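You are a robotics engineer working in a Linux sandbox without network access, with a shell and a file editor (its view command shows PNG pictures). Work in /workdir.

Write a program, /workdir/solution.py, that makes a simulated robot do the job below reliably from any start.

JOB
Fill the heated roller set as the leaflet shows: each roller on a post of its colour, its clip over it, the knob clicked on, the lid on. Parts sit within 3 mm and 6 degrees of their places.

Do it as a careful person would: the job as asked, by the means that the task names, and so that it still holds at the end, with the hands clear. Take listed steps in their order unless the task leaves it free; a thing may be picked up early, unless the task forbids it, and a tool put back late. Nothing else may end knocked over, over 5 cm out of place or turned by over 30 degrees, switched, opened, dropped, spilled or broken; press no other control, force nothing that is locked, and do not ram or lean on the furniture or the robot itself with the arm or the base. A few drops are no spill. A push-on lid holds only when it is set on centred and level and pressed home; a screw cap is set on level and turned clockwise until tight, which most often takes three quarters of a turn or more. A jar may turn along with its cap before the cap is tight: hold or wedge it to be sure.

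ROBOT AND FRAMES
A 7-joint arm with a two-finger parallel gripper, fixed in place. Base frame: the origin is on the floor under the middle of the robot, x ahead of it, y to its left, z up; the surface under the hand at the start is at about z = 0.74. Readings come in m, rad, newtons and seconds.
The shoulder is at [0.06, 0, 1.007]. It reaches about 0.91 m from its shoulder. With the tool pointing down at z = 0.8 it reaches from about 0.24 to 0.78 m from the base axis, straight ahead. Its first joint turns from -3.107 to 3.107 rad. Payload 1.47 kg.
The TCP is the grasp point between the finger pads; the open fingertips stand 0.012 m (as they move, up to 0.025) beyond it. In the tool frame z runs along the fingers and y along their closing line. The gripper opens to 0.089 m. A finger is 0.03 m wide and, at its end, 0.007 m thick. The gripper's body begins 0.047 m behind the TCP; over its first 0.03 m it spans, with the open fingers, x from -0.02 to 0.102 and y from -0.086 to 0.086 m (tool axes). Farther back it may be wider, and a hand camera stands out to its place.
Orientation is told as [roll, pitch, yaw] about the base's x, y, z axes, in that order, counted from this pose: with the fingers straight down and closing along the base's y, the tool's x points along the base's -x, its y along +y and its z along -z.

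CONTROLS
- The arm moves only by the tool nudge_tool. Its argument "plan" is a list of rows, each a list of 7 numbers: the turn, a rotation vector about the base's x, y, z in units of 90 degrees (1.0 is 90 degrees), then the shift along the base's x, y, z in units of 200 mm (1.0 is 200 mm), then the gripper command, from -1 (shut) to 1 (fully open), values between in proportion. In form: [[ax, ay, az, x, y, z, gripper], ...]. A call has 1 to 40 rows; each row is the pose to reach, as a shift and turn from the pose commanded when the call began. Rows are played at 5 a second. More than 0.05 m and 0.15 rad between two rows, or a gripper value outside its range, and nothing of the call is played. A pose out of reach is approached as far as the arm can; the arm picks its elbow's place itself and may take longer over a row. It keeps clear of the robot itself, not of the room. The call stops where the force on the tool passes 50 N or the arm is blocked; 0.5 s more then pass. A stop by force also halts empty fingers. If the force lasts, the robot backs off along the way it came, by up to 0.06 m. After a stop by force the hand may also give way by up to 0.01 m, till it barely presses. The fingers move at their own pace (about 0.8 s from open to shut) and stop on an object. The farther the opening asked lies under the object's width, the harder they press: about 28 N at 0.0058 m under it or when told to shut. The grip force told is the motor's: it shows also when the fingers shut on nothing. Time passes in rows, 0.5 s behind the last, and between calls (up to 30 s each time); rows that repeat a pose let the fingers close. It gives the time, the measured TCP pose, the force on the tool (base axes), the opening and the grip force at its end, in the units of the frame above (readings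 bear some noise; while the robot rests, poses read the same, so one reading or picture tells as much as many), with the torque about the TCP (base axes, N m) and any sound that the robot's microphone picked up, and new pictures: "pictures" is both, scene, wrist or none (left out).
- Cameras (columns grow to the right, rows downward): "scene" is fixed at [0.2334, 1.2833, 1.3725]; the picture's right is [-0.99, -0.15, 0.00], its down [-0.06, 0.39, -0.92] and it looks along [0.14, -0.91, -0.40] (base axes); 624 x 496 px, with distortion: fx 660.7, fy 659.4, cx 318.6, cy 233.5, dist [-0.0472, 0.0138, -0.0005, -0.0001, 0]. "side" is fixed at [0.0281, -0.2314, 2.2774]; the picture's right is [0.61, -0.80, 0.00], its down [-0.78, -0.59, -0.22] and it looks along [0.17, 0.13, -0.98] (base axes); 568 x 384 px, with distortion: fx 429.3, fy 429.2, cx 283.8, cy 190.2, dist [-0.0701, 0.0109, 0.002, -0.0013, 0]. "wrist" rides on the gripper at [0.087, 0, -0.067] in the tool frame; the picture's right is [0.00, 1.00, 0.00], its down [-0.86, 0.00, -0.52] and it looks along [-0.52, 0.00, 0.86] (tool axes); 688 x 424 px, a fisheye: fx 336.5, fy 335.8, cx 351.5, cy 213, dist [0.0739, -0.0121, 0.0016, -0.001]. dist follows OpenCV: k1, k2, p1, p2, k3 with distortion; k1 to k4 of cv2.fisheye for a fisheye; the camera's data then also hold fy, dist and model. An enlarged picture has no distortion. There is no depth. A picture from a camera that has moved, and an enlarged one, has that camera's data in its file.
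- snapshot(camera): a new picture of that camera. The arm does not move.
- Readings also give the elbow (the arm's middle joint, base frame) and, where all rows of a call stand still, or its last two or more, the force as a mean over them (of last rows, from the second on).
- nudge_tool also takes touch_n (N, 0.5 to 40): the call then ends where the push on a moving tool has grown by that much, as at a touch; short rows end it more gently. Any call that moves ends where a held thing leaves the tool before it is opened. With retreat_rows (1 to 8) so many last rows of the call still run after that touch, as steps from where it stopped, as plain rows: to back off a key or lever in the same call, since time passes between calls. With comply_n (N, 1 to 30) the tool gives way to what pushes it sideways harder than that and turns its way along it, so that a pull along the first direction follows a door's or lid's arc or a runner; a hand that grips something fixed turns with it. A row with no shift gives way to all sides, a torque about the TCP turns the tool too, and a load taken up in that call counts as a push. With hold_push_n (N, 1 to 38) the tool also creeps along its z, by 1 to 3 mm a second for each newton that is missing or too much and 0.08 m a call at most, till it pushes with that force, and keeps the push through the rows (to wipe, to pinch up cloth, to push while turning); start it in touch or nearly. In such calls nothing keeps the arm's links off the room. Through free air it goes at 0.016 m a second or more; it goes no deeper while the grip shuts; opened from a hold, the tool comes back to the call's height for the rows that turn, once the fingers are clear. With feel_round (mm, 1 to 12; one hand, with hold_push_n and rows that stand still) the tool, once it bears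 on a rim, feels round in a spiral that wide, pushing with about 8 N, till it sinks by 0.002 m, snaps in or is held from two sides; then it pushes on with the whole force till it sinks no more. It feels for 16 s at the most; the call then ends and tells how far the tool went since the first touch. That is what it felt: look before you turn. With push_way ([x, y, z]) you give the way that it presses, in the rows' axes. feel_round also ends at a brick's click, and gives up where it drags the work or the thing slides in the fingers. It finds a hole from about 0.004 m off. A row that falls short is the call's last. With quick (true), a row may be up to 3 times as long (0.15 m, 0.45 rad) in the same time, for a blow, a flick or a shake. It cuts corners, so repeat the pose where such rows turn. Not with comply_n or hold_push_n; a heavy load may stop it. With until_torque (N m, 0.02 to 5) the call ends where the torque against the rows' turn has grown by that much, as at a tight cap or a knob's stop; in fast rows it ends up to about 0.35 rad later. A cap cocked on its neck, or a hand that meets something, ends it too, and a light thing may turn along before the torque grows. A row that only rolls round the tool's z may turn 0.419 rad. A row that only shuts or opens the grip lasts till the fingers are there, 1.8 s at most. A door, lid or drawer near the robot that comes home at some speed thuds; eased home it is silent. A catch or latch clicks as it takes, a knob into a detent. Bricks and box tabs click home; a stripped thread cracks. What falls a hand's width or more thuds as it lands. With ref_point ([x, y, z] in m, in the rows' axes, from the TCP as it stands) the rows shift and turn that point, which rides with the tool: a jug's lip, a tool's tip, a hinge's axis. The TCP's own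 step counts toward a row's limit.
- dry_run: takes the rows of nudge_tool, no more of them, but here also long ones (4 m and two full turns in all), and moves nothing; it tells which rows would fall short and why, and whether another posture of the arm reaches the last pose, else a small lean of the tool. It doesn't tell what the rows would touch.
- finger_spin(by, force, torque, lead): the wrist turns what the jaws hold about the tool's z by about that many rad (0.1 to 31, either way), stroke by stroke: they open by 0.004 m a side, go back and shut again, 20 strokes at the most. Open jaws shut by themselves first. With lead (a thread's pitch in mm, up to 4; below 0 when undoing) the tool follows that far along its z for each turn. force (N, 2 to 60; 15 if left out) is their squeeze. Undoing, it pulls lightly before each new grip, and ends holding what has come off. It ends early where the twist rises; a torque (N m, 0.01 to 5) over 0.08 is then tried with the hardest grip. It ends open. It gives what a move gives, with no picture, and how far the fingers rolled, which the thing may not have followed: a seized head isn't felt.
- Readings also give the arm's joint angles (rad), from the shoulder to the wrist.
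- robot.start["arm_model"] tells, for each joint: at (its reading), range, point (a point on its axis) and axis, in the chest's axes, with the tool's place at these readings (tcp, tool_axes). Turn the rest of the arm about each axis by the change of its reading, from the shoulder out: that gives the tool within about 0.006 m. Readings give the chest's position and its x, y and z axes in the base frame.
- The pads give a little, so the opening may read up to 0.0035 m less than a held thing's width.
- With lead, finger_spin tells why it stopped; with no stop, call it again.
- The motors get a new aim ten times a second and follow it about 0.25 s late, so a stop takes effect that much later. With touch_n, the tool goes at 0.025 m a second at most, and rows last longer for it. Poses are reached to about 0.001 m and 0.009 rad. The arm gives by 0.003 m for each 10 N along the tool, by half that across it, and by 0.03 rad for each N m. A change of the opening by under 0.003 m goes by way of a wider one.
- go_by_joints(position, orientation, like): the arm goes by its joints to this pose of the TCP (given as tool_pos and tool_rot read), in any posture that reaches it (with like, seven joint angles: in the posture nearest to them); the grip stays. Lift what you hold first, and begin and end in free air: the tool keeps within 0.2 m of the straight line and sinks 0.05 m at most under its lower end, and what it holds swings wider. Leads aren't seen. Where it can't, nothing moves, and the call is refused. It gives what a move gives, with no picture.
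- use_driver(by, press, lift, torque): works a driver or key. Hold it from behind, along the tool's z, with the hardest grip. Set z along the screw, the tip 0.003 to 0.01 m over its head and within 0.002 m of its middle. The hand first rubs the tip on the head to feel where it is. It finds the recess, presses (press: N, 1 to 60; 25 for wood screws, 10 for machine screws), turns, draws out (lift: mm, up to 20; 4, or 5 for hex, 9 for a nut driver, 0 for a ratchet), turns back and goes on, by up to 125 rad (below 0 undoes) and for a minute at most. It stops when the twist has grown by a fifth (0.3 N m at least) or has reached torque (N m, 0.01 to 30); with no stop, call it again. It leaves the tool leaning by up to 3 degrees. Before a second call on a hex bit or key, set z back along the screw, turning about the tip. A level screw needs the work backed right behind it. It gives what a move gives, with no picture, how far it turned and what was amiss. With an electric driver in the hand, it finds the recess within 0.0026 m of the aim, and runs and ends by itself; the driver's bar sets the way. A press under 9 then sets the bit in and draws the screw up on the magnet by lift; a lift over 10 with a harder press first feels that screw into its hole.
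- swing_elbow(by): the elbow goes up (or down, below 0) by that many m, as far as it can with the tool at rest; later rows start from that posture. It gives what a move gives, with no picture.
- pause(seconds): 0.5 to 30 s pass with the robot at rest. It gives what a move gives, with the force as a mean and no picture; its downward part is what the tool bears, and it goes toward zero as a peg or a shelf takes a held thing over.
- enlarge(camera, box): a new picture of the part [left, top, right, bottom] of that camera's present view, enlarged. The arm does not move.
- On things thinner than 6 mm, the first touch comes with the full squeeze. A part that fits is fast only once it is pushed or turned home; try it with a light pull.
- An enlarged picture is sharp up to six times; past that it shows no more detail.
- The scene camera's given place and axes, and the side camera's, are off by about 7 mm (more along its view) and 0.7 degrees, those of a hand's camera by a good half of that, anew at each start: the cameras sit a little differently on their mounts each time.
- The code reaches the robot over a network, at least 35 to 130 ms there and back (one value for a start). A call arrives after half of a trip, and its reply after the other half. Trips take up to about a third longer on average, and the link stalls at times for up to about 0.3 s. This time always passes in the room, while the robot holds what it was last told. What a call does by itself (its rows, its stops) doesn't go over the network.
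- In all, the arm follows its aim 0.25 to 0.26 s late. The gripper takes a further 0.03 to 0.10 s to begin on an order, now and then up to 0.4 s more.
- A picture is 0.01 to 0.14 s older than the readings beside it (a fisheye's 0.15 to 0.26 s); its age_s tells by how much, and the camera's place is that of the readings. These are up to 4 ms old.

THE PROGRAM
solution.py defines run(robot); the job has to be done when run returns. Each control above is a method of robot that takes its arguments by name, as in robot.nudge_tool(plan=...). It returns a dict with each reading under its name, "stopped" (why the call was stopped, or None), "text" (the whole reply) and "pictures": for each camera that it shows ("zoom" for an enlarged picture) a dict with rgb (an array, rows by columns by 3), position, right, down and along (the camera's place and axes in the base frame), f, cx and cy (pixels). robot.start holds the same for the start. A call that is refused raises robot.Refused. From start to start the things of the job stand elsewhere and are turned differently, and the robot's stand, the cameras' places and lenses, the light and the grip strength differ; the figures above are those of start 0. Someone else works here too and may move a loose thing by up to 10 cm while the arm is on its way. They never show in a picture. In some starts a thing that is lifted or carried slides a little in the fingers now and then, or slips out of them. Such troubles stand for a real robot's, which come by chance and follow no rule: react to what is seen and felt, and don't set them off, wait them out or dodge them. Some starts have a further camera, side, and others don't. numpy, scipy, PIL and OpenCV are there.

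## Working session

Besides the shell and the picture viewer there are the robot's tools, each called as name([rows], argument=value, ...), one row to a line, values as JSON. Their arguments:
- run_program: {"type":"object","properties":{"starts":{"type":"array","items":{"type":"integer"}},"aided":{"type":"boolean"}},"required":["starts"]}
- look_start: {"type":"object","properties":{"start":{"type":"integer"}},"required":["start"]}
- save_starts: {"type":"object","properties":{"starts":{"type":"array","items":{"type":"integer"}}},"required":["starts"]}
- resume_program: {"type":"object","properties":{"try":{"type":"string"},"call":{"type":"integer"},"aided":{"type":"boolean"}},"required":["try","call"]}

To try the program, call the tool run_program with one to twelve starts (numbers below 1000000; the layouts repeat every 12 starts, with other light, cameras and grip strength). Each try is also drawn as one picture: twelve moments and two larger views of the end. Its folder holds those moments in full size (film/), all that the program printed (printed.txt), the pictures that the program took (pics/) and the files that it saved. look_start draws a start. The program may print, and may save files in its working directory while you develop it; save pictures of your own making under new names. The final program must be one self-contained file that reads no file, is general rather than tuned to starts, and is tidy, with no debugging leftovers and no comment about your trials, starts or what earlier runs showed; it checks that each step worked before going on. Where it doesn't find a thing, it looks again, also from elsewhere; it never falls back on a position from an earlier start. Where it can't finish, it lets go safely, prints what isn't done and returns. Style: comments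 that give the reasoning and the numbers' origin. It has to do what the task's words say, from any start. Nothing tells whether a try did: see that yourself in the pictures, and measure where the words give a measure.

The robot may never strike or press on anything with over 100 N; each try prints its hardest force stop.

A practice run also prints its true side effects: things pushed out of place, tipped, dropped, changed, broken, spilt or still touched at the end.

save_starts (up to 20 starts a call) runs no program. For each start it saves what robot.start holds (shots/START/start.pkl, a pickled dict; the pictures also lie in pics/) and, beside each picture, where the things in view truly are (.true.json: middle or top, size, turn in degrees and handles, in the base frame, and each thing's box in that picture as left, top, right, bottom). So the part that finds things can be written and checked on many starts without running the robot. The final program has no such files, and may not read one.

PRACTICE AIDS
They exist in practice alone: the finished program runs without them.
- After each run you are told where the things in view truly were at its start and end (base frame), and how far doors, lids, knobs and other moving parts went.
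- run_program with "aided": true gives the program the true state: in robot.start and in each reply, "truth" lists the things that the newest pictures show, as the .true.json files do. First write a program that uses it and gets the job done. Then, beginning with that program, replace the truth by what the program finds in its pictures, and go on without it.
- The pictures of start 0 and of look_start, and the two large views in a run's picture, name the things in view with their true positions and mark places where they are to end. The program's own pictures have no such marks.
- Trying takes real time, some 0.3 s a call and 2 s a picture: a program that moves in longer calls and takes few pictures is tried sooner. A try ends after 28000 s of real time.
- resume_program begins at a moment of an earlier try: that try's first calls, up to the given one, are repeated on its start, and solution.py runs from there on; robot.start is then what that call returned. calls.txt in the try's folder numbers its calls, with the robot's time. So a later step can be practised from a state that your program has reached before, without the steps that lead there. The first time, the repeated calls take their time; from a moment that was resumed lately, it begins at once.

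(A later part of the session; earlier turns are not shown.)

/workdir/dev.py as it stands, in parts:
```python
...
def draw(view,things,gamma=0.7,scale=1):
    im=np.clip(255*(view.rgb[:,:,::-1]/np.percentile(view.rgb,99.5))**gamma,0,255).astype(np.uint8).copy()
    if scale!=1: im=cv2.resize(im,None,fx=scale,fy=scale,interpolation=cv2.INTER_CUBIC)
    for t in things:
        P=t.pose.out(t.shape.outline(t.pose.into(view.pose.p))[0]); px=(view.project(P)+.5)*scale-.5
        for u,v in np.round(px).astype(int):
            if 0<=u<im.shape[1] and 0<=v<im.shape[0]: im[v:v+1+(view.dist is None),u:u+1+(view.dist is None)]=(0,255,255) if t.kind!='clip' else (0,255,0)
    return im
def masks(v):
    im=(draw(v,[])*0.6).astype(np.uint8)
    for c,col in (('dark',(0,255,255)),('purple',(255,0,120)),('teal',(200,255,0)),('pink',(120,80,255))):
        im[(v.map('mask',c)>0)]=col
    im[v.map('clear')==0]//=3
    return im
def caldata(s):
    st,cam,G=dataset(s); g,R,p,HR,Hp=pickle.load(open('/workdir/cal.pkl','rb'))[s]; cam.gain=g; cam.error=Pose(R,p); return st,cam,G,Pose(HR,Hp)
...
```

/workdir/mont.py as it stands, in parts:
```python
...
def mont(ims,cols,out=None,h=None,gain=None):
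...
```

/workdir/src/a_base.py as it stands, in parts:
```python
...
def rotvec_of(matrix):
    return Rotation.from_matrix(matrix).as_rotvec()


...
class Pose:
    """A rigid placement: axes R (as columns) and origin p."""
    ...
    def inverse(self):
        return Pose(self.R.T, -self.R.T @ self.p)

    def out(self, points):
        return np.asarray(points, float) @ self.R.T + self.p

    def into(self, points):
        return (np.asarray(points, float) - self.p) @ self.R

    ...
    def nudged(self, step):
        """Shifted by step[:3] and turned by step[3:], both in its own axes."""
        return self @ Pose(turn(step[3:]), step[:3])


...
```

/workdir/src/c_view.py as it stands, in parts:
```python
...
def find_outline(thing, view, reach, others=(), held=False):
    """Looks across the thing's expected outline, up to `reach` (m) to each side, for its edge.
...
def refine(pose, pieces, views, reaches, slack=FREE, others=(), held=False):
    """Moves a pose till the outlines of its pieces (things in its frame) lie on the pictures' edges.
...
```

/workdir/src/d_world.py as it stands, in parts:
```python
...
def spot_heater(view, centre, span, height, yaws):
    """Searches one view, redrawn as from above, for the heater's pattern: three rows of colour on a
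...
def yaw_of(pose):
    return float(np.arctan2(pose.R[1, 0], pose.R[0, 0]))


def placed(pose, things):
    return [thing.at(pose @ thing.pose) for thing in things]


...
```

```bash
cd /workdir && cat src/c_view.py
```

```text
# ---------------------------------------------------------------- pictures

def sample(image, pixels):
    """Bilinear values of a one-channel image at (..., 2) pixels."""
    h, w = image.shape
    x, y = np.clip(pixels[..., 0], 0, w - 1.001), np.clip(pixels[..., 1], 0, h - 1.001)
    i, j = y.astype(int), x.astype(int)
    a, b = y - i, x - j
    return ((1 - a) * ((1 - b) * image[i, j] + b * image[i, j + 1])
            + a * ((1 - b) * image[i + 1, j] + b * image[i + 1, j + 1]))


def camera_pose(picture):
    u, _, vt = np.linalg.svd(np.column_stack([picture[k] for k in ("right", "down", "along")]))
    return Pose(u @ vt, picture["position"])


class Camera:
    """What is known of the hand's camera: its told mount, the error of that, and its colour cast."""

    def __init__(self, picture, tool):
        self.mount = tool.inverse() @ camera_pose(picture)
        self.error = Pose()
        self.gain = np.ones(3, np.float32)

    def balance(self, views, heater):
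        """Scales the colour channels till the heater's white panel is grey."""
        panel = heater.out(lattice([-0.08, -0.112, PANEL_Z], [0.08, -0.08, PANEL_Z], 0.004).reshape(-1, 3))
        colours = []
        for view in views:
            pixels = view.project(panel)
            columns, rows = pixels[view.shows(pixels)].astype(int).T
            colours.append(view.map("smooth")[rows, columns] / self.gain + 1)
            view.forget()
        colours = np.concatenate(colours)
        self.gain = np.median(colours[:, 1:2] / colours, axis=0).astype(np.float32)


class View:
    """One picture of the hand's camera, plain (fisheye) or enlarged (pinhole)."""

    def __init__(self, picture, camera, opening):
        self.rgb = np.ascontiguousarray(picture["rgb"])
        self.height, self.width = self.rgb.shape[:2]
        self.camera, self.opening = camera, opening
        self.given = camera_pose(picture)
        self.tool = self.given @ camera.mount.inverse()
        self.focal = np.array([picture["f"], picture.get("fy", picture["f"])])
        self.centre = np.array([picture["cx"], picture["cy"]])
        self.dist = np.array(picture["dist"], float) if picture.get("model") == "fisheye" else None
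        self._maps = {}

    @property
    def pose(self):
        return self.given @ self.camera.error

    def _bend(self, angle):
        a2, k = angle * angle, self.dist
        return angle * (1 + a2 * (k[0] + a2 * (k[1] + a2 * (k[2] + a2 * k[3]))))

    def project(self, points):
        local = self.pose.into(points)
        xy, z = local[..., :2], local[..., 2:]
        if self.dist is None:
            return xy / np.maximum(z, 1e-3) * self.focal + self.centre
        r = np.maximum(np.linalg.norm(xy, axis=-1, keepdims=True), 1e-9)
        return xy / r * self._bend(np.minimum(np.arctan2(r, z), 1.5)) * self.focal + self.centre

    def rays(self, pixels):
        xy = (np.asarray(pixels, float) - self.centre) / self.focal
        r = np.maximum(np.linalg.norm(xy, axis=-1, keepdims=True), 1e-9)
        angles = np.linspace(0, 1.5, 300)
        angle = np.arctan(r) if self.dist is None else np.interp(r, self._bend(angles), angles)
        return np.concatenate([xy / r * np.sin(angle), np.cos(angle)], -1) @ self.pose.R.T

    def pixel_size(self, point):
        return np.linalg.norm(point - self.pose.p) / self.focal[0]

    def shows(self, pixels, past_fingers=True):
        inside = ((pixels >= 3) & (pixels <= [self.width - 4, self.height - 4])).all(-1)
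        return inside & (sample(self.map("clear"), pixels) > 0.99) if past_fingers else inside

    def map(self, name, colour=None):
        if (name, colour) not in self._maps:
            make = getattr(self, "_" + name)
            self._maps[name, colour] = make(colour) if colour else make()
        return self._maps[name, colour]

    def forget(self):
        self._maps = {}

    def _clear(self):
        """Zero where the fingers, or the fisheye's black corners, hide the room."""
        clear = np.ones((self.height, self.width), np.uint8)
        if self.dist is not None:
            rows, columns = np.ogrid[:self.height, :self.width]
            clear[np.hypot(columns - self.centre[0], rows - self.centre[1]) > 1.13 * self.focal[0]] = 0
        lattice = np.stack(np.meshgrid(*[[-1, 0, 1]] * 3), -1).reshape(-1, 3)
        for centre, half in list(zip(*hand_boxes(self.opening)))[:10]:
            pixels = self.project(self.tool.out(centre + lattice * (half + 0.001)))
            cv2.fillConvexPoly(clear, cv2.convexHull(np.clip(pixels, -2e4, 2e4).astype(np.int32)), 0)
        return clear

    def _smooth(self):
        return cv2.GaussianBlur(self.rgb.astype(np.float32), (0, 0), 0.8) * self.camera.gain

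    def _grey(self):
        return self.map("smooth").mean(2)

    def _tint(self, colour):
        """High on things of this colour and linear in the light, so its steepest fall marks their
        outline. Table, wood, greys and shadows all lie on one line from yellow to blue; the weights
        measure the way across that line, teal to one side, pink and purple to the other."""
        if colour == "dark":
            return -self.map("smooth").max(2)
        across = self.map("smooth") @ np.array([0.92, -1.3, 0.38], np.float32)
        return -across if colour == "teal" else across

    def _mask(self, colour):
        """1 where this colour is, at about half the saturation of its palest part."""
        red, green, blue = np.moveaxis(self.map("smooth"), 2, 0)
        grey = self.map("grey")
        if colour == "dark":
            light = np.percentile(grey[::4, ::4], 70)
            plain = np.abs(self.map("tint", "pink")) < 0.13 * (grey + 12)
            return ((grey < 0.62 * light) & plain & (blue + 12 > 0.8 * (red + 12))).astype(np.uint8)
        strong = self.map("tint", colour) > (0.12 if colour == "purple" else 0.17) * (grey + 12)
        if colour == "teal":
            return (strong & (blue > 0.8 * green)).astype(np.uint8)
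        bluish = blue - green > 0.9 * (red - green)
        return (strong & (bluish if colour == "purple" else ~bluish & (blue > 0.93 * green))).astype(np.uint8)

    def _filled(self, colour):
        """The mask with bores and slots filled in."""
        mask = self.map("mask", colour).copy()
        contours, tree = cv2.findContours(mask, cv2.RETR_CCOMP, cv2.CHAIN_APPROX_SIMPLE)
        largest = (0.02 * self.focal[0] / max(self.pose.p[2] - TABLE - 0.1, 0.08)) ** 2
        holes = [c for c, t in zip(contours, tree[0] if contours else ()) if t[3] >= 0 and cv2.contourArea(c) < largest]
        return cv2.drawContours(mask, holes, -1, 1, -1)

    def _known(self, colour):
        """1 where a thing of this colour would show: not behind the fingers or other coloured parts."""
        others = sum(self.map("mask", c) for c in COLOURS if c != colour)
        others = cv2.dilate(cv2.morphologyEx(others, cv2.MORPH_OPEN, np.ones((3, 3))), np.ones((3, 3)))
        return self.map("clear") * (others == 0)


# ---------------------------------------------------------------- fitting shapes to pictures

def find_outline(thing, view, reach, others=(), held=False):
    """Looks across the thing's expected outline, up to `reach` (m) to each side, for its edge.
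    Gives the outline points that found one, the normals of the planes of sight through those edges,
    and how many points were looked for."""
    eye = view.pose.p
    points, normal, along = thing.shape.outline(thing.pose.into(eye))
    points, normal, along = thing.pose.out(points), normal @ thing.pose.R.T, along @ thing.pose.R.T
    pixels = view.project(points)
    keep = view.shows(pixels, past_fingers=not held)
    sight = unit(thing.pose.p - eye)
    for other in others:
        apart = other.pose.p - eye
        if np.linalg.norm(apart - sight * (apart @ sight)) > 0.05 + np.linalg.norm(thing.shape.half):
            continue
        hides = (np.linalg.norm(points - eye, axis=1) > np.linalg.norm(apart) - 0.01) | (other.colour == thing.colour)
        for offset in (-0.0015, 0.0015):
            keep &= ~(hides & other.hits(eye, points + offset * normal - eye))
    points, normal, along, pixels = points[keep], normal[keep], along[keep], pixels[keep]
    if not len(points):
        return points, normal, 0
    tangent = unit(view.project(points + 1e-4 * along) - pixels)
    across = tangent[:, ::-1] * [1, -1]
    across *= np.sign(((view.project(points + 1e-4 * normal) - pixels) * across).sum(1))[:, None]

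    span = max(reach / view.pixel_size(thing.pose.p), 2.0)
    step = max(0.5, span / 16)
    offsets = np.arange(-np.ceil(span / step) - 6, np.ceil(span / step) + 7) * step
    lines = pixels[:, None] + offsets[:, None] * across[:, None]
    fall = -ndimage.gaussian_filter1d(sample(view.map("tint", thing.colour), lines), 1.0, axis=1, order=1)
    mask = sample(view.map("mask", thing.colour), lines)
    leaves = np.maximum(mask[:, :-12], mask[:, 3:-9]) - np.minimum(mask[:, 12:], mask[:, 9:-3])
    merit = fall[:, 6:-6] * (0.15 + np.maximum(leaves, 0)) * np.exp(-0.7 * (offsets[6:-6] / span) ** 2)
    best, rows = merit.argmax(1), np.arange(len(points))
    near = best[:, None] + 6 + np.arange(-4, 5)
    peak = fall[rows, best + 6]
    weights = np.maximum(fall[rows[:, None], near] - 0.5 * peak[:, None], 0) + 1e-9
    edge = pixels + ((weights * offsets[near]).sum(1) / weights.sum(1))[:, None] * across
    found = (leaves[rows, best] > 0.5) & (peak > 0.7 * step)
    plane = unit(np.cross(view.rays(edge), along))
    plane *= np.sign((plane * normal).sum(1))[:, None]
    return points[found], plane[found], len(points)


def edge_weights(errors, view, point, reach):
    """Edges are good to about half a pixel, the camera's place to 0.15 mm; far ones count less."""
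    noise = np.hypot(0.5 * view.pixel_size(point), 0.00015)
    return 1 / (noise ** 2 * (1 + (errors / max(noise, reach / 5)) ** 2) ** 2)


FREE = np.array([0.01, 0.01, 0.01, 0.3, 0.3, 0.3])
LEVEL = np.array([0.01, 0.01, 0.01, 1e-6, 1e-6, 0.3])


def refine(pose, pieces, views, reaches, slack=FREE, others=(), held=False):
    """Moves a pose till the outlines of its pieces (things in its frame) lie on the pictures' edges.
    `slack` is how far it may be expected to shift and turn along each of its own axes. Also gives
    the share of the outline that has an edge on it."""
    first, support = pose, 0.0
    for reach in reaches:
        found, sought = [], 0
        for view in views:
            for piece in pieces:
                points, planes, count = find_outline(piece.at(pose @ piece.pose), view, reach, others, held)
                found.append((view, pose.into(points), planes))
                sought += count
        for _ in range(3):
            gone = first.inverse() @ pose
            A, b = np.diag(slack ** -2.0), -np.r_[gone.p, rotvec_of(gone.R)] / slack ** 2
            close = 0
            for view, local, planes in found:
                errors = ((pose.out(local) - view.pose.p) * planes).sum(1)
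                normals = planes @ pose.R
                J = np.hstack([normals, np.cross(local, normals)])
                weighted = J.T * edge_weights(errors, view, pose.p, reach) / 8  # neighbours err alike
                A, b = A + weighted @ J, b - weighted @ errors
                close += (np.abs(errors) < 0.0006 + 0.7 * view.pixel_size(pose.p)).sum()
            pose = pose.nudged(np.linalg.solve(A, b))
        support = close / max(sought, 30)
    return pose, support


class Evidence:
    """Lines of sight round a place, each marked as showing a colour or not."""

    def __init__(self, views, colour, place, radius, explained=(), count=22, held=False):
        self.eyes, self.rays, self.marks = [], [], []
        ticks = np.linspace(-1, 1, count)
        disc = np.stack(np.meshgrid(ticks, ticks, 0), -1).reshape(-1, 3)
        disc = disc[np.linalg.norm(disc, axis=1) <= 1] * radius
        for view in views:
            eye = view.pose.p
            points = place + disc @ axes_from(place - eye, [0.3, 0.8, 0.1]).T
            pixels, rays = view.project(points), unit(points - eye)
            known = view.shows(pixels, past_fingers=False)
            if not held:
                known &= sample(view.map("known", colour), pixels) > 0.5
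            for thing in explained:
                if thing.colour == colour and np.linalg.norm(thing.pose.p - place) < 0.25:
                    known &= ~thing.hits(eye, rays)
            if known.mean() > 0.2:
                self.eyes.append(eye)
                self.rays.append(rays[known].astype(np.float32))
                self.marks.append(sample(view.map("filled", colour), pixels[known]).astype(np.float32))

    def count(self, shape, R, p):
        """For each pose: how many marked and unmarked lines of sight the shape covers."""
        marked, covered = np.zeros(len(p)), np.zeros(len(p))
        for eye, rays, marks in zip(self.eyes, self.rays, self.marks):
            hit = shape.hits(((eye - p)[:, None] @ R).astype(np.float32), rays @ R.astype(np.float32))
            marked += hit @ marks
            covered += hit.sum(1)
        return marked, covered - marked

    def climb(self, shape, R, p, spread, rng, rounds=6):
        """From many poses, breeds the one whose silhouette covers the marks best. `spread` is the
        first round's scatter: shift and turn about the base's axes, and spin about the shape's own."""
        for i in range(rounds + 1):
            marked, unmarked = self.count(shape, R, p)
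            best = np.argsort(unmarked - marked)[:6]
            if i == rounds:
                return Pose(R[best[0]], p[best[0]])
            steps = rng.normal(size=(72, 7)) * spread * 0.72 ** i
            steps[:6] = 0
            parents = np.tile(best, 12)
            p = p[parents] + steps[:, :3]
            R = (Rotation.from_rotvec(steps[:, 3:6]).as_matrix() @ R[parents]
                 @ Rotation.from_rotvec(steps[:, 6:] * UP).as_matrix())


def upright(pose):
    return Pose(axes_from(UP, pose.R[:, 1]), pose.p)


def top_up(pose):
    """Rollers and clips are alike at both ends: call the higher one the top."""
    return pose if pose.R[2, 2] >= 0 else Pose(pose.R * [-1, 1, -1], pose.p)


def settle(thing, views, others, reaches=(0.004, 0.002, 0.0015)):
    """Refines a thing's pose and rates it from 0 to 1: its outline must lie on edges, and its
    inside must have its colour."""
    piece = [thing.at(Pose())]
    pose, support = refine(thing.pose, piece, views, reaches, FREE, others)
    pose = top_up(pose)
    if thing.kind != "lid" and angle_between(pose.R[:, 2], UP) < 0.09:
        pose, support = refine(upright(pose), piece, views, reaches[-1:], LEVEL, others)
    fitted = thing.at(pose)
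    evidence = Evidence(views, thing.colour, pose.p, np.linalg.norm(thing.shape.half), others)
    (marked,), (unmarked,) = evidence.count(thing.shape, pose.R[None], pose.p[None])
    fitted.match = support * (marked / max(marked + unmarked, 20)) ** 2
    return fitted


def recognise(views, colour, kinds, place, others, rng):
    """The best of all ways that one of these kinds of part could stand, lie or lean near a place."""
    evidence = Evidence(views, colour, place, 0.03 if kinds == ("knob",) else 0.052, others)
    guesses = []
    for kind in kinds:
        shape = SHAPES[kind, colour]
        for tilt, wobble in [(0.0, 0.0)] if kind == "lid" else [(0.0, 0.0), (0.7, 0.25), (np.pi / 2, 0.06)]:
            angles = rng.uniform(-np.pi, np.pi, (160, 3))
            angles[:, 1] = tilt
            R = Rotation.from_euler("ZYZ", angles).as_matrix()
            p = place + rng.normal(size=(160, 3)) * 0.006
            spread = np.array([0.004, 0.004, 0.004, wobble, wobble, 0.2, 0.5 * (kind == "clip")])
            pose = evidence.climb(shape, R, p, spread, rng)
            (marked,), (unmarked,) = evidence.count(shape, pose.R[None], pose.p[None])
            guesses.append((marked - unmarked, Thing(kind, colour, shape, pose)))
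    top = max(gain for gain, _ in guesses)
    return max((settle(thing, views, others) for gain, thing in guesses if gain >= top - 0.25 * abs(top)),
               key=lambda thing: thing.match)


def best_views(views, place, count=5):
    """The views that show a place, nearest first."""
    showing = [v for v in views if v.shows(v.project(place + 0.012 * CORNERS)).mean() > 0.7]
    return sorted(showing, key=lambda v: np.linalg.norm(v.pose.p - place))[:count]


def seeds(views, colour, grid, explained=()):
    """Places where nearly all the views that could tell show this colour, the bulkiest first."""
    votes, voters = np.zeros(grid.shape[:-1]), np.zeros(grid.shape[:-1])
    for view in views:
        pixels = np.round(view.project(grid)).astype(int)
        inside = view.shows(pixels, past_fingers=False)
        columns, rows = pixels[inside].T
        known = view.map("known", colour)[rows, columns]
        solid = cv2.morphologyEx(view.map("filled", colour), cv2.MORPH_CLOSE, np.ones((7, 7)))
        voters[inside] += known
        votes[inside] += known * solid[rows, columns]
    full = (votes >= 2) & (votes >= 0.74 * voters)
    points = grid[full]
    for thing in explained:
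        points = points[thing.distance(points) > 0.006]
    return points
```

```bash
cd /workdir && cat src/d_world.py src/rec.py dev.py t1.py logs.py mont.py
```

```text
# ---------------------------------------------------------------- the heater

def lattice(low, high, step):
    return np.stack(np.meshgrid(*[np.arange(a, b + 1e-6, step) for a, b in zip(low, high)], indexing="ij"), -1)


def spot_heater(view, centre, span, height, yaws):
    """Searches one view, redrawn as from above, for the heater's pattern: three rows of colour on a
    dark deck with a light rim. Gives the best pose and its score, 1 at most."""
    cell = 0.003
    ground = lattice([*(centre[:2] - span - 0.15), height], [*(centre[:2] + span + 0.15), height], cell)[:, :, 0]
    pixels = view.project(ground)
    seen = view.shows(pixels)
    maps = {c: (sample(view.map("filled" if c != "dark" else "mask", c), pixels) * seen).astype(np.float32)
            for c in COLOURS + ("dark",)}
    maps["deck"] = np.minimum(sum(maps.values()), 1)
    maps["rim"] = (seen - maps["deck"]).astype(np.float32)
    patch = lattice([-0.15, -0.15, 0], [0.15, 0.15, 0], cell)[:, :, 0]
    best = (-1.0, None)
    for yaw in yaws:
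        local = patch @ turn(yaw * UP)
        from_deck = DECK.distance(local * [1, 1, 0] + DECK.pose.p * UP)
        shapes = {c: np.any([d.distance(local) < 0.001 for d in DISCS if d.colour == c], 0) for c in COLOURS}
        shapes["deck"] = from_deck < 0
        shapes["rim"] = (from_deck > 0.003) & (BODY.distance(local * [1, 1, 0] + BODY.pose.p * UP) < 0)
        score = 1.0
        for name, shape in shapes.items():
            share = cv2.matchTemplate(maps[name], (shape / shape.sum()).astype(np.float32), cv2.TM_CCORR)
            score = score * np.maximum(share, 0) ** (1 / 3 if name in COLOURS else 1)
        i, j = np.unravel_index(score.argmax(), score.shape)
        if score[i, j] > best[0]:
            best = (float(score[i, j]), Pose(turn(yaw * UP), ground[i + len(patch) // 2, j + len(patch) // 2]))
    return best[::-1]


def yaw_of(pose):
    return float(np.arctan2(pose.R[1, 0], pose.R[0, 0]))


def placed(pose, things):
    return [thing.at(pose @ thing.pose) for thing in things]


def calibrate(camera, heater, views):
    """The camera sits some millimetres off its told place. Seen from all sides, the heater's discs
    agree on one place only with the right correction: solve for both together."""
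    own = []
    for view in views:
        pose, score = spot_heater(view, heater.p, 0.03, heater.p[2], yaw_of(heater) + np.arange(-2, 3) * 0.035)
        if score > 0.15:
            pose, support = refine(pose, DISCS, [view], (0.005, 0.003, 0.0015), LEVEL, placed(pose, POSTS))
            if support > 0.6:
                own.append((view, pose))
    if len(own) < 3:
        return heater, np.inf
    slack = np.r_[LEVEL * [1, 1, 0.2, 1, 1, 1], [0.008] * 3, [0.012] * 3]
    for _ in range(2):
        found = []
        for view, pose in own:
            for disc in placed(pose, DISCS):
                points, planes, _ = find_outline(disc, view, 0.0012, placed(pose, POSTS))
                found.append((view, pose.into(points), planes @ view.pose.R))
        for reach in (0.2, 0.05, 0.005, 0.001, 0.001):
            A, b, left = np.diag(slack ** -2.0), np.zeros(12), []
            for view, local, planes in found:
                seen_from = view.pose.inverse() @ heater
                points, normals = seen_from.out(local), planes @ seen_from.R
                errors = (points * planes).sum(1)
                J = np.hstack([normals, np.cross(local, normals), -planes, -np.cross(points, planes)])
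                weighted = J.T * edge_weights(errors, view, heater.p, reach)
                A, b = A + weighted @ J, b - weighted @ errors
                left.append(errors)
            step = np.linalg.solve(A, b)
            heater, camera.error = heater.nudged(step[:6]), camera.error.nudged(step[6:])
        own = [(view, heater) for view, _ in own]
    return heater, float(np.median(np.abs(np.concatenate(left))))

# ---- development recorder
import pickle as _pk, time as _tm
class _Rec:
    def __init__(s, robot):
        s._r=robot; s.start=robot.start; s.Refused=robot.Refused; s._f=open('log.pkl','wb'); s._n=0; s._t0=_tm.time(); s._save('start',{},robot.start,0)
    def _save(s,name,kw,r,dt):
        d=dict(r); d['pictures']={c:{**{k:v for k,v in p.items() if k!='rgb'},'jpg':cv2.imencode('.jpg',p['rgb'][:,:,::-1],[cv2.IMWRITE_JPEG_QUALITY,95,cv2.IMWRITE_JPEG_SAMPLING_FACTOR,cv2.IMWRITE_JPEG_SAMPLING_FACTOR_444])[1].tobytes()} for c,p in (r.get('pictures') or {}).items()}
        _pk.dump((s._n,name,kw,d,dt),s._f); s._f.flush()
    def note(s,name,obj):
        _pk.dump((s._n,'note',name,obj,0),s._f); s._f.flush()
    def __getattr__(s,name):
        f=getattr(s._r,name)
        def call(**kw):
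            t=_tm.time(); s._n+=1
            try: r=f(**kw)
            except s.Refused as e:
                print('   [refused]',s._n,name,e); s._save(name,kw,{'refused':str(e)},_tm.time()-t); raise
            s._save(name,kw,r,_tm.time()-t); return r
        return call
import glob,json,time,pickle,sys
for f in sorted(glob.glob('/workdir/src/[a-k]_*.py')):
    exec(compile(open(f).read(),f,'exec'))
import logs
from mont import mont
np.set_printoptions(precision=2,suppress=True,linewidth=200)
def meas(r): return Pose(Rotation.from_euler('xyz',r['tool_rot']).as_matrix()@TOOL_ZERO,r['tool_pos'])
def dataset(s):
    L=logs.load(glob.glob(f'/workdir/runs/00[78]_start{s}/log.pkl')[0]); st=L[0][3]
    cam=Camera(st['pictures']['wrist'],meas(st)); G=[]
    for n,name,kw,r,dt in L[1:]:
        if name=='note': G.append((r,[])); continue
        for c,p in r['pictures'].items(): G[-1][1].append(View(logs.pic(p),cam,0.089))
    return st,cam,G
def draw(view,things,gamma=0.7,scale=1):
    im=np.clip(255*(view.rgb[:,:,::-1]/np.percentile(view.rgb,99.5))**gamma,0,255).astype(np.uint8).copy()
    if scale!=1: im=cv2.resize(im,None,fx=scale,fy=scale,interpolation=cv2.INTER_CUBIC)
    for t in things:
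        P=t.pose.out(t.shape.outline(t.pose.into(view.pose.p))[0]); px=(view.project(P)+.5)*scale-.5
        for u,v in np.round(px).astype(int):
            if 0<=u<im.shape[1] and 0<=v<im.shape[0]: im[v:v+1+(view.dist is None),u:u+1+(view.dist is None)]=(0,255,255) if t.kind!='clip' else (0,255,0)
    return im
def masks(v):
    im=(draw(v,[])*0.6).astype(np.uint8)
    for c,col in (('dark',(0,255,255)),('purple',(255,0,120)),('teal',(200,255,0)),('pink',(120,80,255))):
        im[(v.map('mask',c)>0)]=col
    im[v.map('clear')==0]//=3
    return im
def caldata(s):
    st,cam,G=dataset(s); g,R,p,HR,Hp=pickle.load(open('/workdir/cal.pkl','rb'))[s]; cam.gain=g; cam.error=Pose(R,p); return st,cam,G,Pose(HR,Hp)
def truthing(t):
    c=dict(s='pink',m='teal',l='purple')[t['name'][0]]; k=t['name'].split()[-1]
    return Thing(k,c,SHAPES[k,c],Pose(turn(np.radians(t['yaw'])*UP),t['centre']))
from dev import *
C={}
for s in range(12):
    st,cam,G=dataset(s); t0=time.time()
    sv,cv=G[0][1],G[1][1]
    v=min(sv,key=lambda v:np.linalg.norm(v.project(np.array(st['truth'][0]['centre']))-[350,180]))
    H,sc=spot_heater(v,v.pose.p,0.25,TABLE+DECK_HEIGHT,np.arange(0,6.28,0.1)); t1=time.time()
    cam.balance(cv,H); H,res=calibrate(cam,H,cv)
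    print(s,cam.gain,round(sc,2),'H',H.out(BODY.pose.p)*1e3,round(H.p[2]*1e3,2),round(np.degrees(yaw_of(H)),1),st['truth'][0]['centre'][:2],st['truth'][0]['yaw'],'err',cam.error.p*1e3,rotvec_of(cam.error.R)*1e3,round(res*1e3,3),round(t1-t0,1),round(time.time()-t1,1))
    C[s]=(cam.gain,cam.error.R,cam.error.p,H.R,H.p)
pickle.dump(C,open('cal.pkl','wb'))
import pickle,cv2,numpy as np,glob
def load(run):
    f=open(glob.glob(f'/workdir/runs/{run}*/log.pkl')[0] if not str(run).endswith('pkl') else run,'rb'); out=[]
    while True:
        try: out.append(pickle.load(f))
        except EOFError: return out
def pic(p):
    p=dict(p); p['rgb']=cv2.imdecode(np.frombuffer(p['jpg'],np.uint8),1)[:,:,::-1].copy(); return p
import sys,cv2,numpy as np
def mont(ims,cols,out=None,h=None,gain=None):
    if h: ims=[cv2.resize(i,None,fx=h/i.shape[0],fy=h/i.shape[0],interpolation=cv2.INTER_AREA if h<i.shape[0] else cv2.INTER_CUBIC) for i in ims]
    H=max(i.shape[0] for i in ims);W=max(i.shape[1] for i in ims)
    rows=(len(ims)+cols-1)//cols
    o=np.zeros((rows*H,cols*W,3),np.uint8)
    for k,i in enumerate(ims):
        if gain: i=np.clip(i*float(gain),0,255).astype(np.uint8)
        o[k//cols*H:k//cols*H+i.shape[0],k%cols*W:k%cols*W+i.shape[1]]=i
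    if out: cv2.imwrite(out,o)
    return o
if __name__=='__main__':
    out,cols,h,gain=sys.argv[1],int(sys.argv[2]),int(sys.argv[3]),float(sys.argv[4])
    ims=[]
    for f in sys.argv[5:]:
        i=cv2.imread(f); cv2.putText(i,f.split('/')[-1][:-4],(5,20),0,0.6,(0,255,255),1); ims.append(i)
    mont(ims,cols,out,h or None,gain)
```

```bash
cd /workdir && cat src/x1.py src/x2.py
```

```text
def proj(c,P):
    d=np.atleast_2d(P)-c['position']; x=d@c['right'];y=d@c['down'];z=d@c['along']
    if c.get('model')=='fisheye':
        r=np.hypot(x,y);t=np.arctan2(r,z);k=c['dist'];td=t*(1+k[0]*t**2+k[1]*t**4+k[2]*t**6+k[3]*t**8)
        u,v=x/r*td,y/r*td
    else: u,v=x/z,y/z
    return np.c_[u*c['f']+c['cx'],v*c.get('fy',c['f'])+c['cy']]
def meas(r): return Pose(Rotation.from_euler('xyz',r['tool_rot']).as_matrix()@TOOL_ZERO,r['tool_pos'])
class A:
    def __init__(s,robot):
        s.r=robot; s.last=robot.start; s.g=1; s.k=Kinematics(robot.start)
    def rep(s,T,tag):
        m=meas(s.last); print(s.r._n,tag,s.last['time'],np.round((m.p-T.p)*1e3,1),np.round(rotvec_of(m.R@T.R.T)*1e3),s.last['joint angles'],s.last['grip_width'],s.last['stopped'], 'REACH' if 'out of reach' in s.last['text'] else '')
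    def go(s,T,g=None,pictures='none',hold=0,**k):
        if g is not None: s.g=g
        m=meas(s.last)
        d=T.p-m.p; w=rotvec_of(T.R@m.R.T)
        n=int(max(np.linalg.norm(d)/0.04,np.linalg.norm(w)/0.14))+1
        plan=[[*(w*(i+1)/n/(np.pi/2)),*(d*(i+1)/n/0.2),s.g] for i in range(n)]
        plan+=plan[-1:]*hold
        s.last=s.r.nudge_tool(plan=[[float(x) for x in r] for r in plan],pictures=pictures,**k)
        s.rep(T,'go'); return s.last
    def jump(s,T):
        q=s.k.solve(T)
        if q is None: print('no ik'); return False
        try: s.last=s.r.go_by_joints(position=T.p.tolist(),orientation=Rotation.from_matrix(T.R@TOOL_ZERO).as_euler('xyz').tolist(),like=q.tolist())
        except s.r.Refused: return False
        print('   want',np.round(q,2)); s.rep(T,'jump'); return True
    def snap(s): return s.r.snapshot(camera='wrist')['pictures']['wrist']
    def zoom(s,c,P,h,cam='wrist'):
        u,v=proj(c,P)[0]; H,W=c['rgb'].shape[:2]
        return s.r.enlarge(camera=cam,box=[int(np.clip(u-h,0,W-9)),int(np.clip(v-h,0,H-9)),int(np.clip(u+h,9,W)),int(np.clip(v+h,9,H))])
def vpose(P,dist,yaw,lean):
    R=tool_axes(yaw,lean); al=R@np.array([-0.42,0,0.9075])
    return Pose(R,np.array(P)-al*dist-R@np.array([0.087,0,-0.067]))

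def run(robot):
    robot=_Rec(robot); a=A(robot); k=a.k
    print(_tm.ctime())
    truth=robot.start['truth']; H=np.array(truth[0]['centre'])
    az0=k.bearing(H)
    robot.note('phase','survey')
    for i,az in enumerate(az0+np.radians(np.arange(-72,73,18))):
        r,lean=[(0.44,0.45),(0.58,0.62)][i%2]
        R=tool_axes(np.pi+az,lean); cam=k.shoulder*[1,1,0]+r*heading(az)+[0,0,1.22]
        if a.jump(Pose(R,cam-R@[0.087,0,-0.067])): a.snap()
    robot.note('phase','cal')
    for yaw,lean,d in [(-2.6,0.0,0.26),(-1.3,0.43,0.3),(0,-0.1,0.27),(1.3,0.43,0.24),(2.6,0.0,0.3)]:
        T=vpose(H,d,az0+np.pi+yaw,lean)
        if not a.jump(T): continue
        robot.enlarge(camera='wrist',box=[200,25,500,325])
    def look(P,dist,yaw,lean,h):
        T=vpose(P,dist,yaw,lean); T.p[2]=max(T.p[2],0.87)
        if not a.jump(T): return
        c=dict(robot.start['pictures']['wrist']); m=meas(a.last); m0=meas(robot.start); D=m@m0.inverse()
        c['position']=D.out(c['position'])
        for q in ('right','down','along'): c[q]=D.R@c[q]
        a.zoom(c,P,h)
    for i,t in enumerate(truth[1:]):
        P=np.array(t['centre']); b=k.bearing(P)
        if i in (0,1,7,12,13):
            robot.note('phase',t)
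            for yaw in (-1.0,-2.6): look(P,0.26,b+np.pi+yaw,0.1,80)
            a.jump(meas(a.last).shifted([0,0,0.12]))
    print('real',_tm.time()-robot._t0); print(' '*3000)
```

```bash
cd /workdir && cat > t3.py <<'E'
from dev import *
s=int(sys.argv[1])
st,cam,G,H=caldata(s)
mont([draw(v,placed(H,DISCS+POSTS+[DECK])) for v in G[1][1]]+[masks(G[1][1][0])],3,'v/a.png',600)
mont([draw(v,[]) for v in G[0][1]],3,'v/b.png')
E
python t3.py 2; ls start0/pics
```

```text
000_scene.json
000_scene.png
000_side.json
000_side.png
000_wrist.json
000_wrist.png
```

View /workdir/v/a.png

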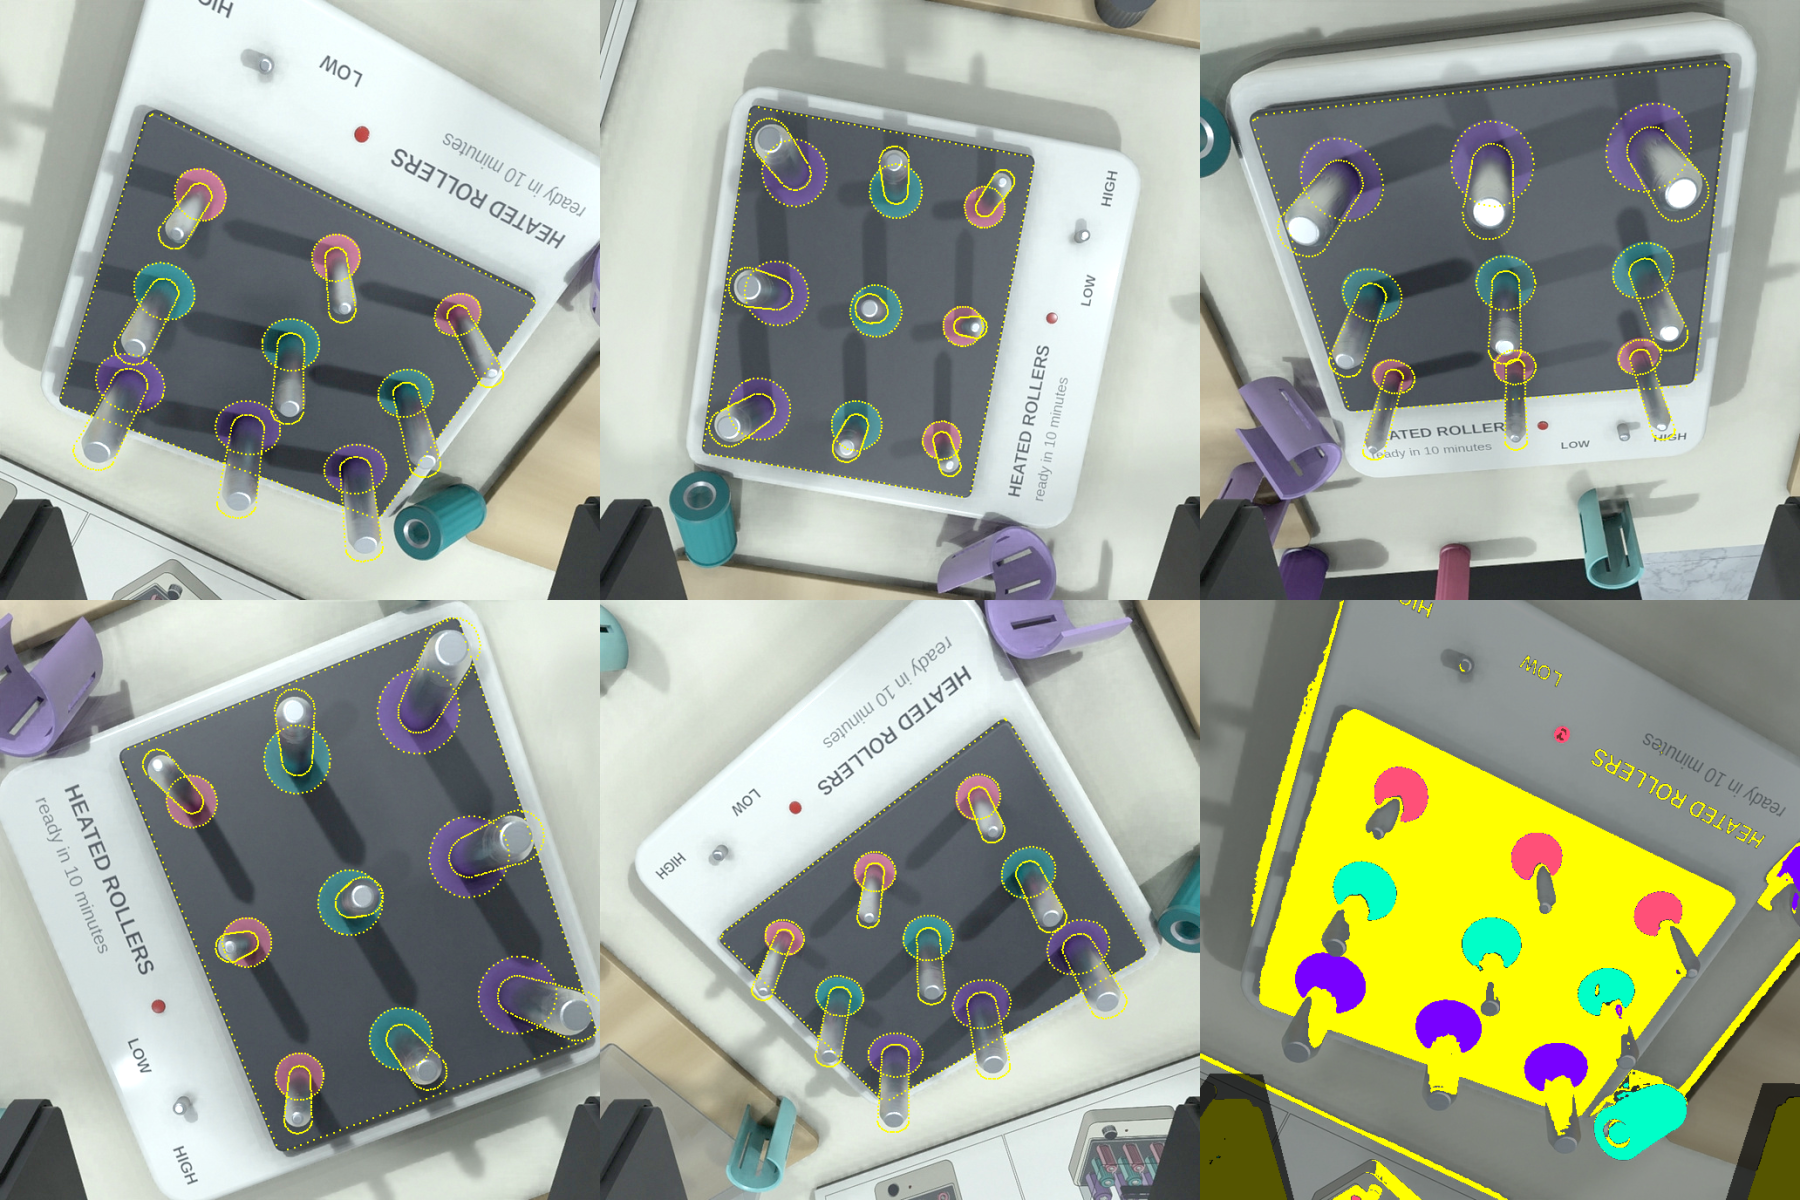

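View /workdir/v/b.png

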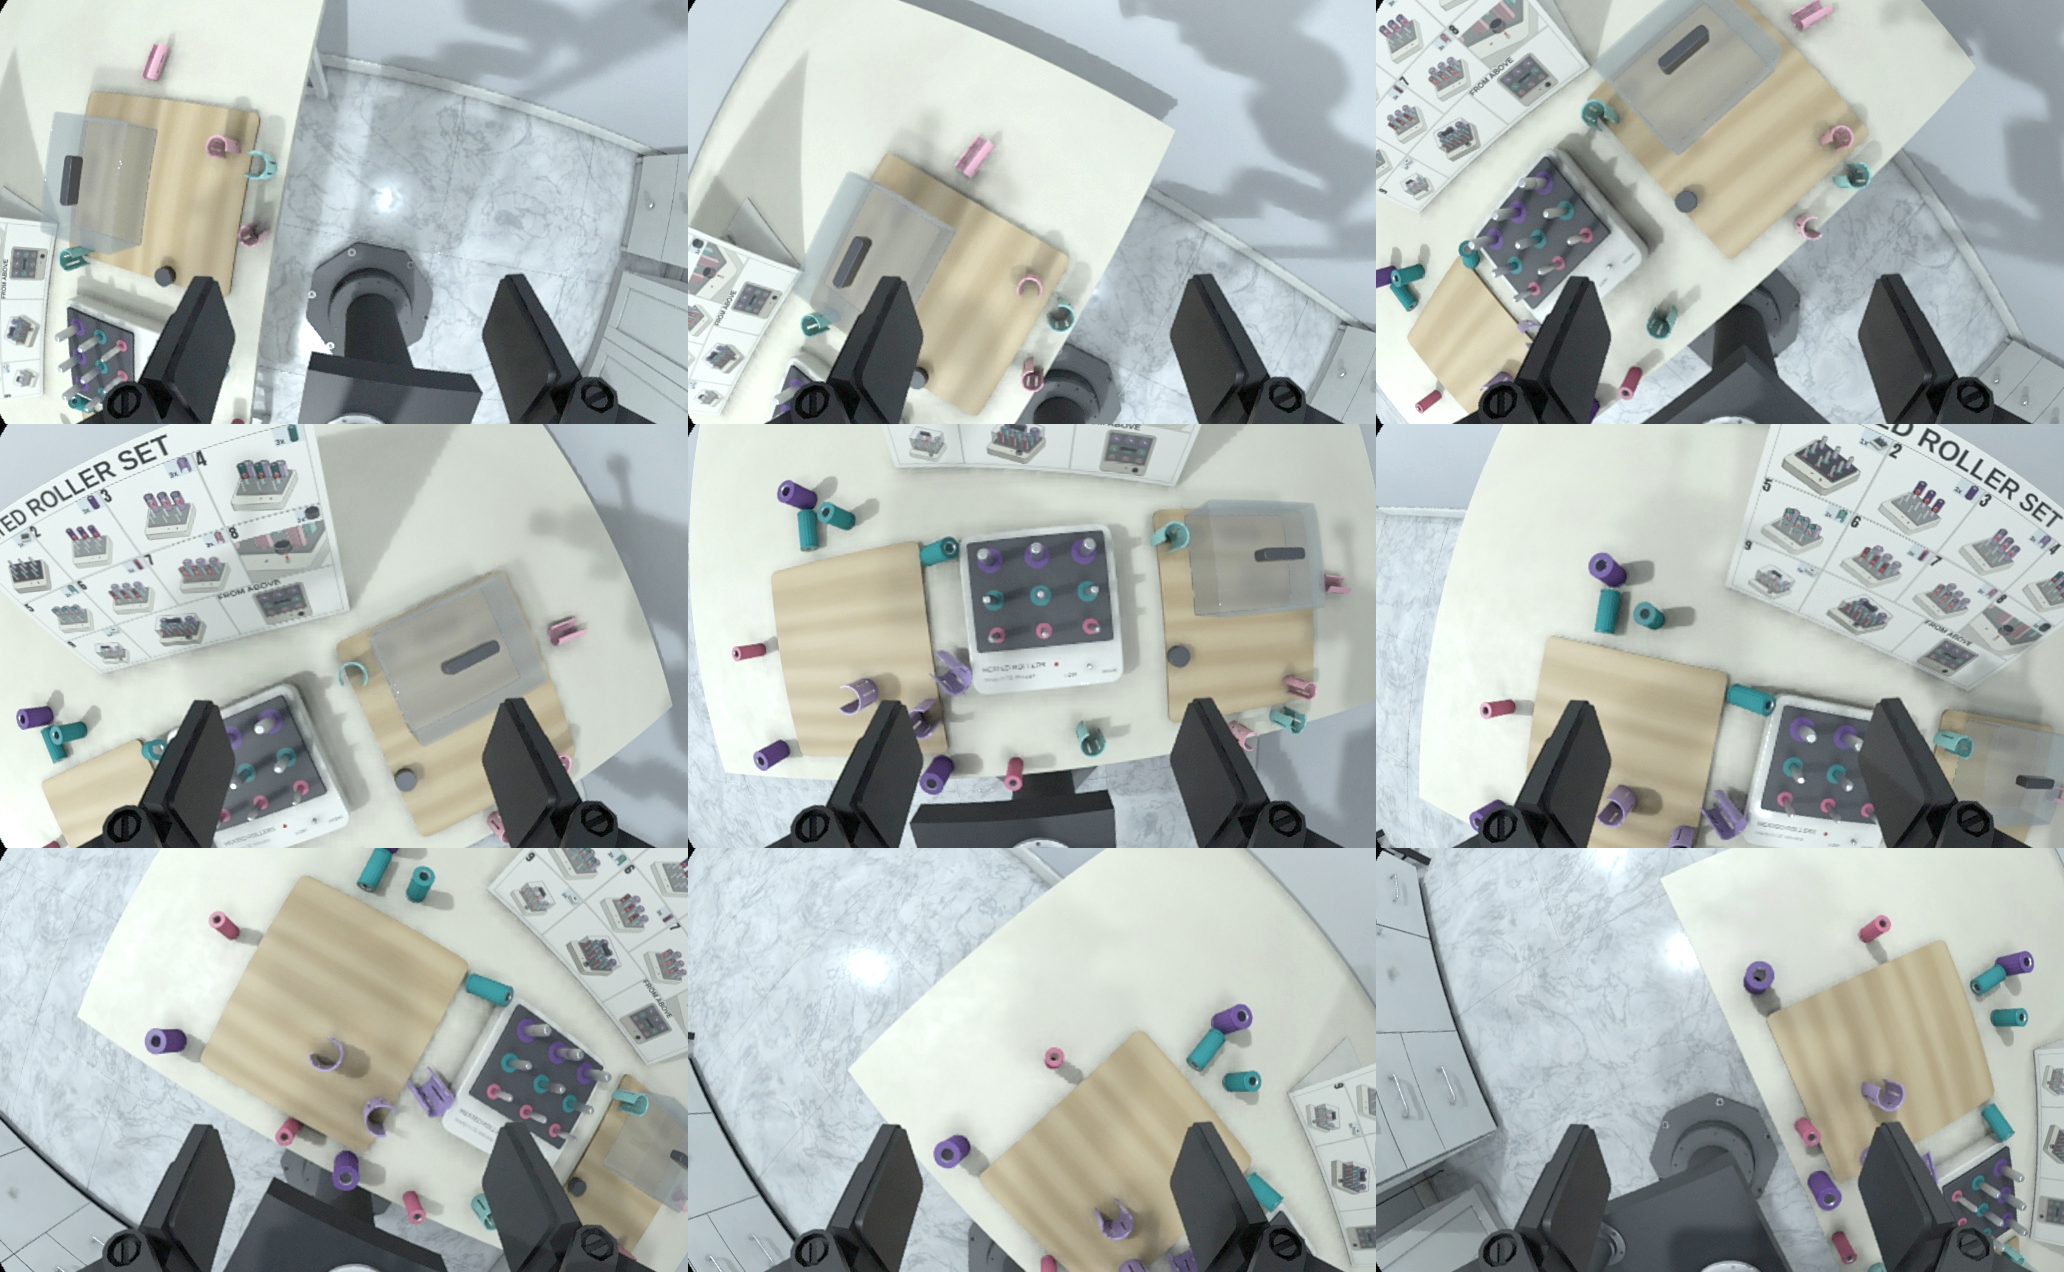

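```bash
cd /workdir && cat > t4.py <<'E'
from dev import *
from scipy.optimize import least_squares
for s in map(int,sys.argv[1:]):
    st,cam,G,H=caldata(s); cam.error=Pose()
    print(s,[(t['name'],t['size']) for t in st['truth'][:1]],st['truth'][0]['centre'],st['truth'][0]['yaw'],[t['size'] for t in st['truth'] if 'roller' in t['name']][::3])
    found=[]
    for view in G[1][1]:
        pose, score = spot_heater(view, H.p, 0.03, H.p[2], yaw_of(H) + np.arange(-2, 3) * 0.035)
        pose, support = refine(pose, DISCS, [view], (0.005, 0.003, 0.0015,0.001), FREE, placed(pose, POSTS))
        e=[]
        for k,disc in enumerate(placed(pose, DISCS)):
            points, planes, _ = find_outline(disc, view, 0.0012, placed(pose, POSTS))
            found.append((view, pose.into(points), planes @ view.pose.R,k)); e.append(((points-view.pose.p)*planes).sum(1))
        print('  own',round(support,2),np.median(np.abs(np.concatenate(e)))*1e3,pose.p*1e3,rotvec_of(pose.R))
    def res(x,free):
        x=x*free
        h=H.nudged(x[:6]); er=Pose().nudged(x[6:12]); out=[]
        for view,local,planes,k in found:
            l=local+[x[12]*(k%3-1),x[13]*(k//3==0)+x[14]*(k//3==2),0]
            out.append((((view.given@er).inverse()@h).out(l)*planes).sum(1))
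        return np.concatenate(out)*1e3
    for free in ([1,1,1,0,0,1]+[1]*6+[0]*3,[1]*12+[0]*3,[1,1,1,0,0,1]+[1]*9):
        r=least_squares(res,np.zeros(15),args=(np.array(free),),x_scale=1e-3,method='lm')
        print('  ',r.x*1e3,np.median(np.abs(r.fun)).round(3),np.degrees(yaw_of(H.nudged(r.x[:6]))).round(1))
E
python t4.py 2 3 0
```

```text
2 [('roller heater', [0.204, 0.214, 0.101])] [0.493, -0.049, 0.79] -91.0 [[0.204, 0.214, 0.101], [0.024, 0.024, 0.062], [0.029, 0.024, 0.056], [0.03, 0.03, 0.062], [0.035, 0.029, 0.056], [0.036, 0.036, 0.062]]
  own 0.99 0.05009384290507318 [505.7  -48.07 791.83] [ 0.01 -0.   -1.59]
  own 0.99 0.05371812597640413 [506.92 -50.69 792.72] [ 0.    0.01 -1.59]
  own 1.0 0.04555353231417564 [512.23 -51.98 791.57] [-0.    0.01 -1.59]
  own 0.99 0.04287260101381099 [511.73 -49.67 792.44] [-0.01 -0.   -1.59]
  own 1.0 0.051153538865506 [509.5  -46.91 792.11] [-0.   -0.01 -1.58]
   [  0.07   0.07  -0.05   0.     0.    -6.89  -2.51   3.37   4.5   11.4    1.98 -11.71   0.     0.     0.  ] 0.245 -90.2
   [  0.04   0.07  -0.03  -3.66  -1.9   -6.06  -2.52   3.43   4.53  11.62   2.1  -12.63   0.     0.     0.  ] 0.245 -90.2
   [  0.07   0.09  -0.07   0.     0.    -6.87  -2.51   3.45   4.14  11.5    1.95 -11.74   0.1    0.07  -0.05] 0.248 -90.2
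3 [('roller heater', [0.204, 0.214, 0.101])] [0.523, 0.347, 0.79] 36.0 [[0.204, 0.214, 0.101], [0.024, 0.024, 0.062], [0.029, 0.024, 0.056], [0.03, 0.03, 0.062], [0.035, 0.029, 0.056], [0.036, 0.036, 0.062]]
  own 1.0 0.05550808672195352 [510.08 363.31 784.15] [-0.01  0.    0.64]
  own 0.98 0.06114280565438232 [509.74 356.7  783.5 ] [-0.01 -0.    0.64]
  own 0.99 0.057877626181854214 [512.31 357.14 784.64] [ 0.   -0.01  0.63]
  own 0.99 0.06537541229508642 [515.05 361.76 783.67] [0.   0.   0.64]
  own 0.99 0.05498320600134162 [512.55 363.51 782.48] [-0.    0.01  0.64]
   [ -0.18  -0.07  -0.17   0.     0.    -5.98  -0.69  -2.92  -4.39 -12.93 -15.04  53.73   0.     0.     0.  ] 0.364 33.3
   [ -0.19  -0.07  -0.16  -1.18   1.36  -5.54  -0.69  -2.92  -4.38 -12.91 -15.    53.31   0.     0.     0.  ] 0.358 33.3
   [ -0.18  -0.09  -0.16   0.     0.    -6.    -0.68  -2.96  -4.25 -13.01 -15.08  53.75  -0.02  -0.02   0.05] 0.364 33.3
0 [('roller heater', [0.204, 0.214, 0.101])] [0.393, -0.057, 0.79] 65.0 [[0.204, 0.214, 0.101], [0.024, 0.024, 0.062], [0.029, 0.024, 0.056], [0.03, 0.03, 0.062], [0.035, 0.029, 0.056], [0.036, 0.036, 0.062]]
  own 1.0 0.07270876819229492 [367.08 -47.58 789.44] [0.01 0.   1.14]
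  own 0.98 0.08874083473905947 [371.6  -56.74 792.78] [0.   0.   1.14]
  own 0.99 0.06737634893330159 [384.31 -57.01 789.32] [-0.    0.    1.14]
  own 0.99 0.071548191399394 [384.48 -46.12 792.77] [-0.   -0.    1.14]
  own 1.0 0.07577240671165315 [373.97 -39.94 789.03] [ 0.01 -0.    1.14]
   [-0.03  0.02 -0.06  0.    0.    1.81 -4.58  5.7   6.33 -0.74 -2.76 -9.57  0.    0.    0.  ] 0.121 65.8
   [-0.03  0.01 -0.05  3.05  0.42  1.82 -4.57  5.65  6.31 -0.94 -2.78 -9.57  0.    0.    0.  ] 0.122 65.8
   [-0.02 -0.03 -0.03  0.    0.    1.14 -4.53  5.57  7.05 -0.84 -2.97 -8.94 -0.17 -0.16  0.15] 0.115 65.8
```

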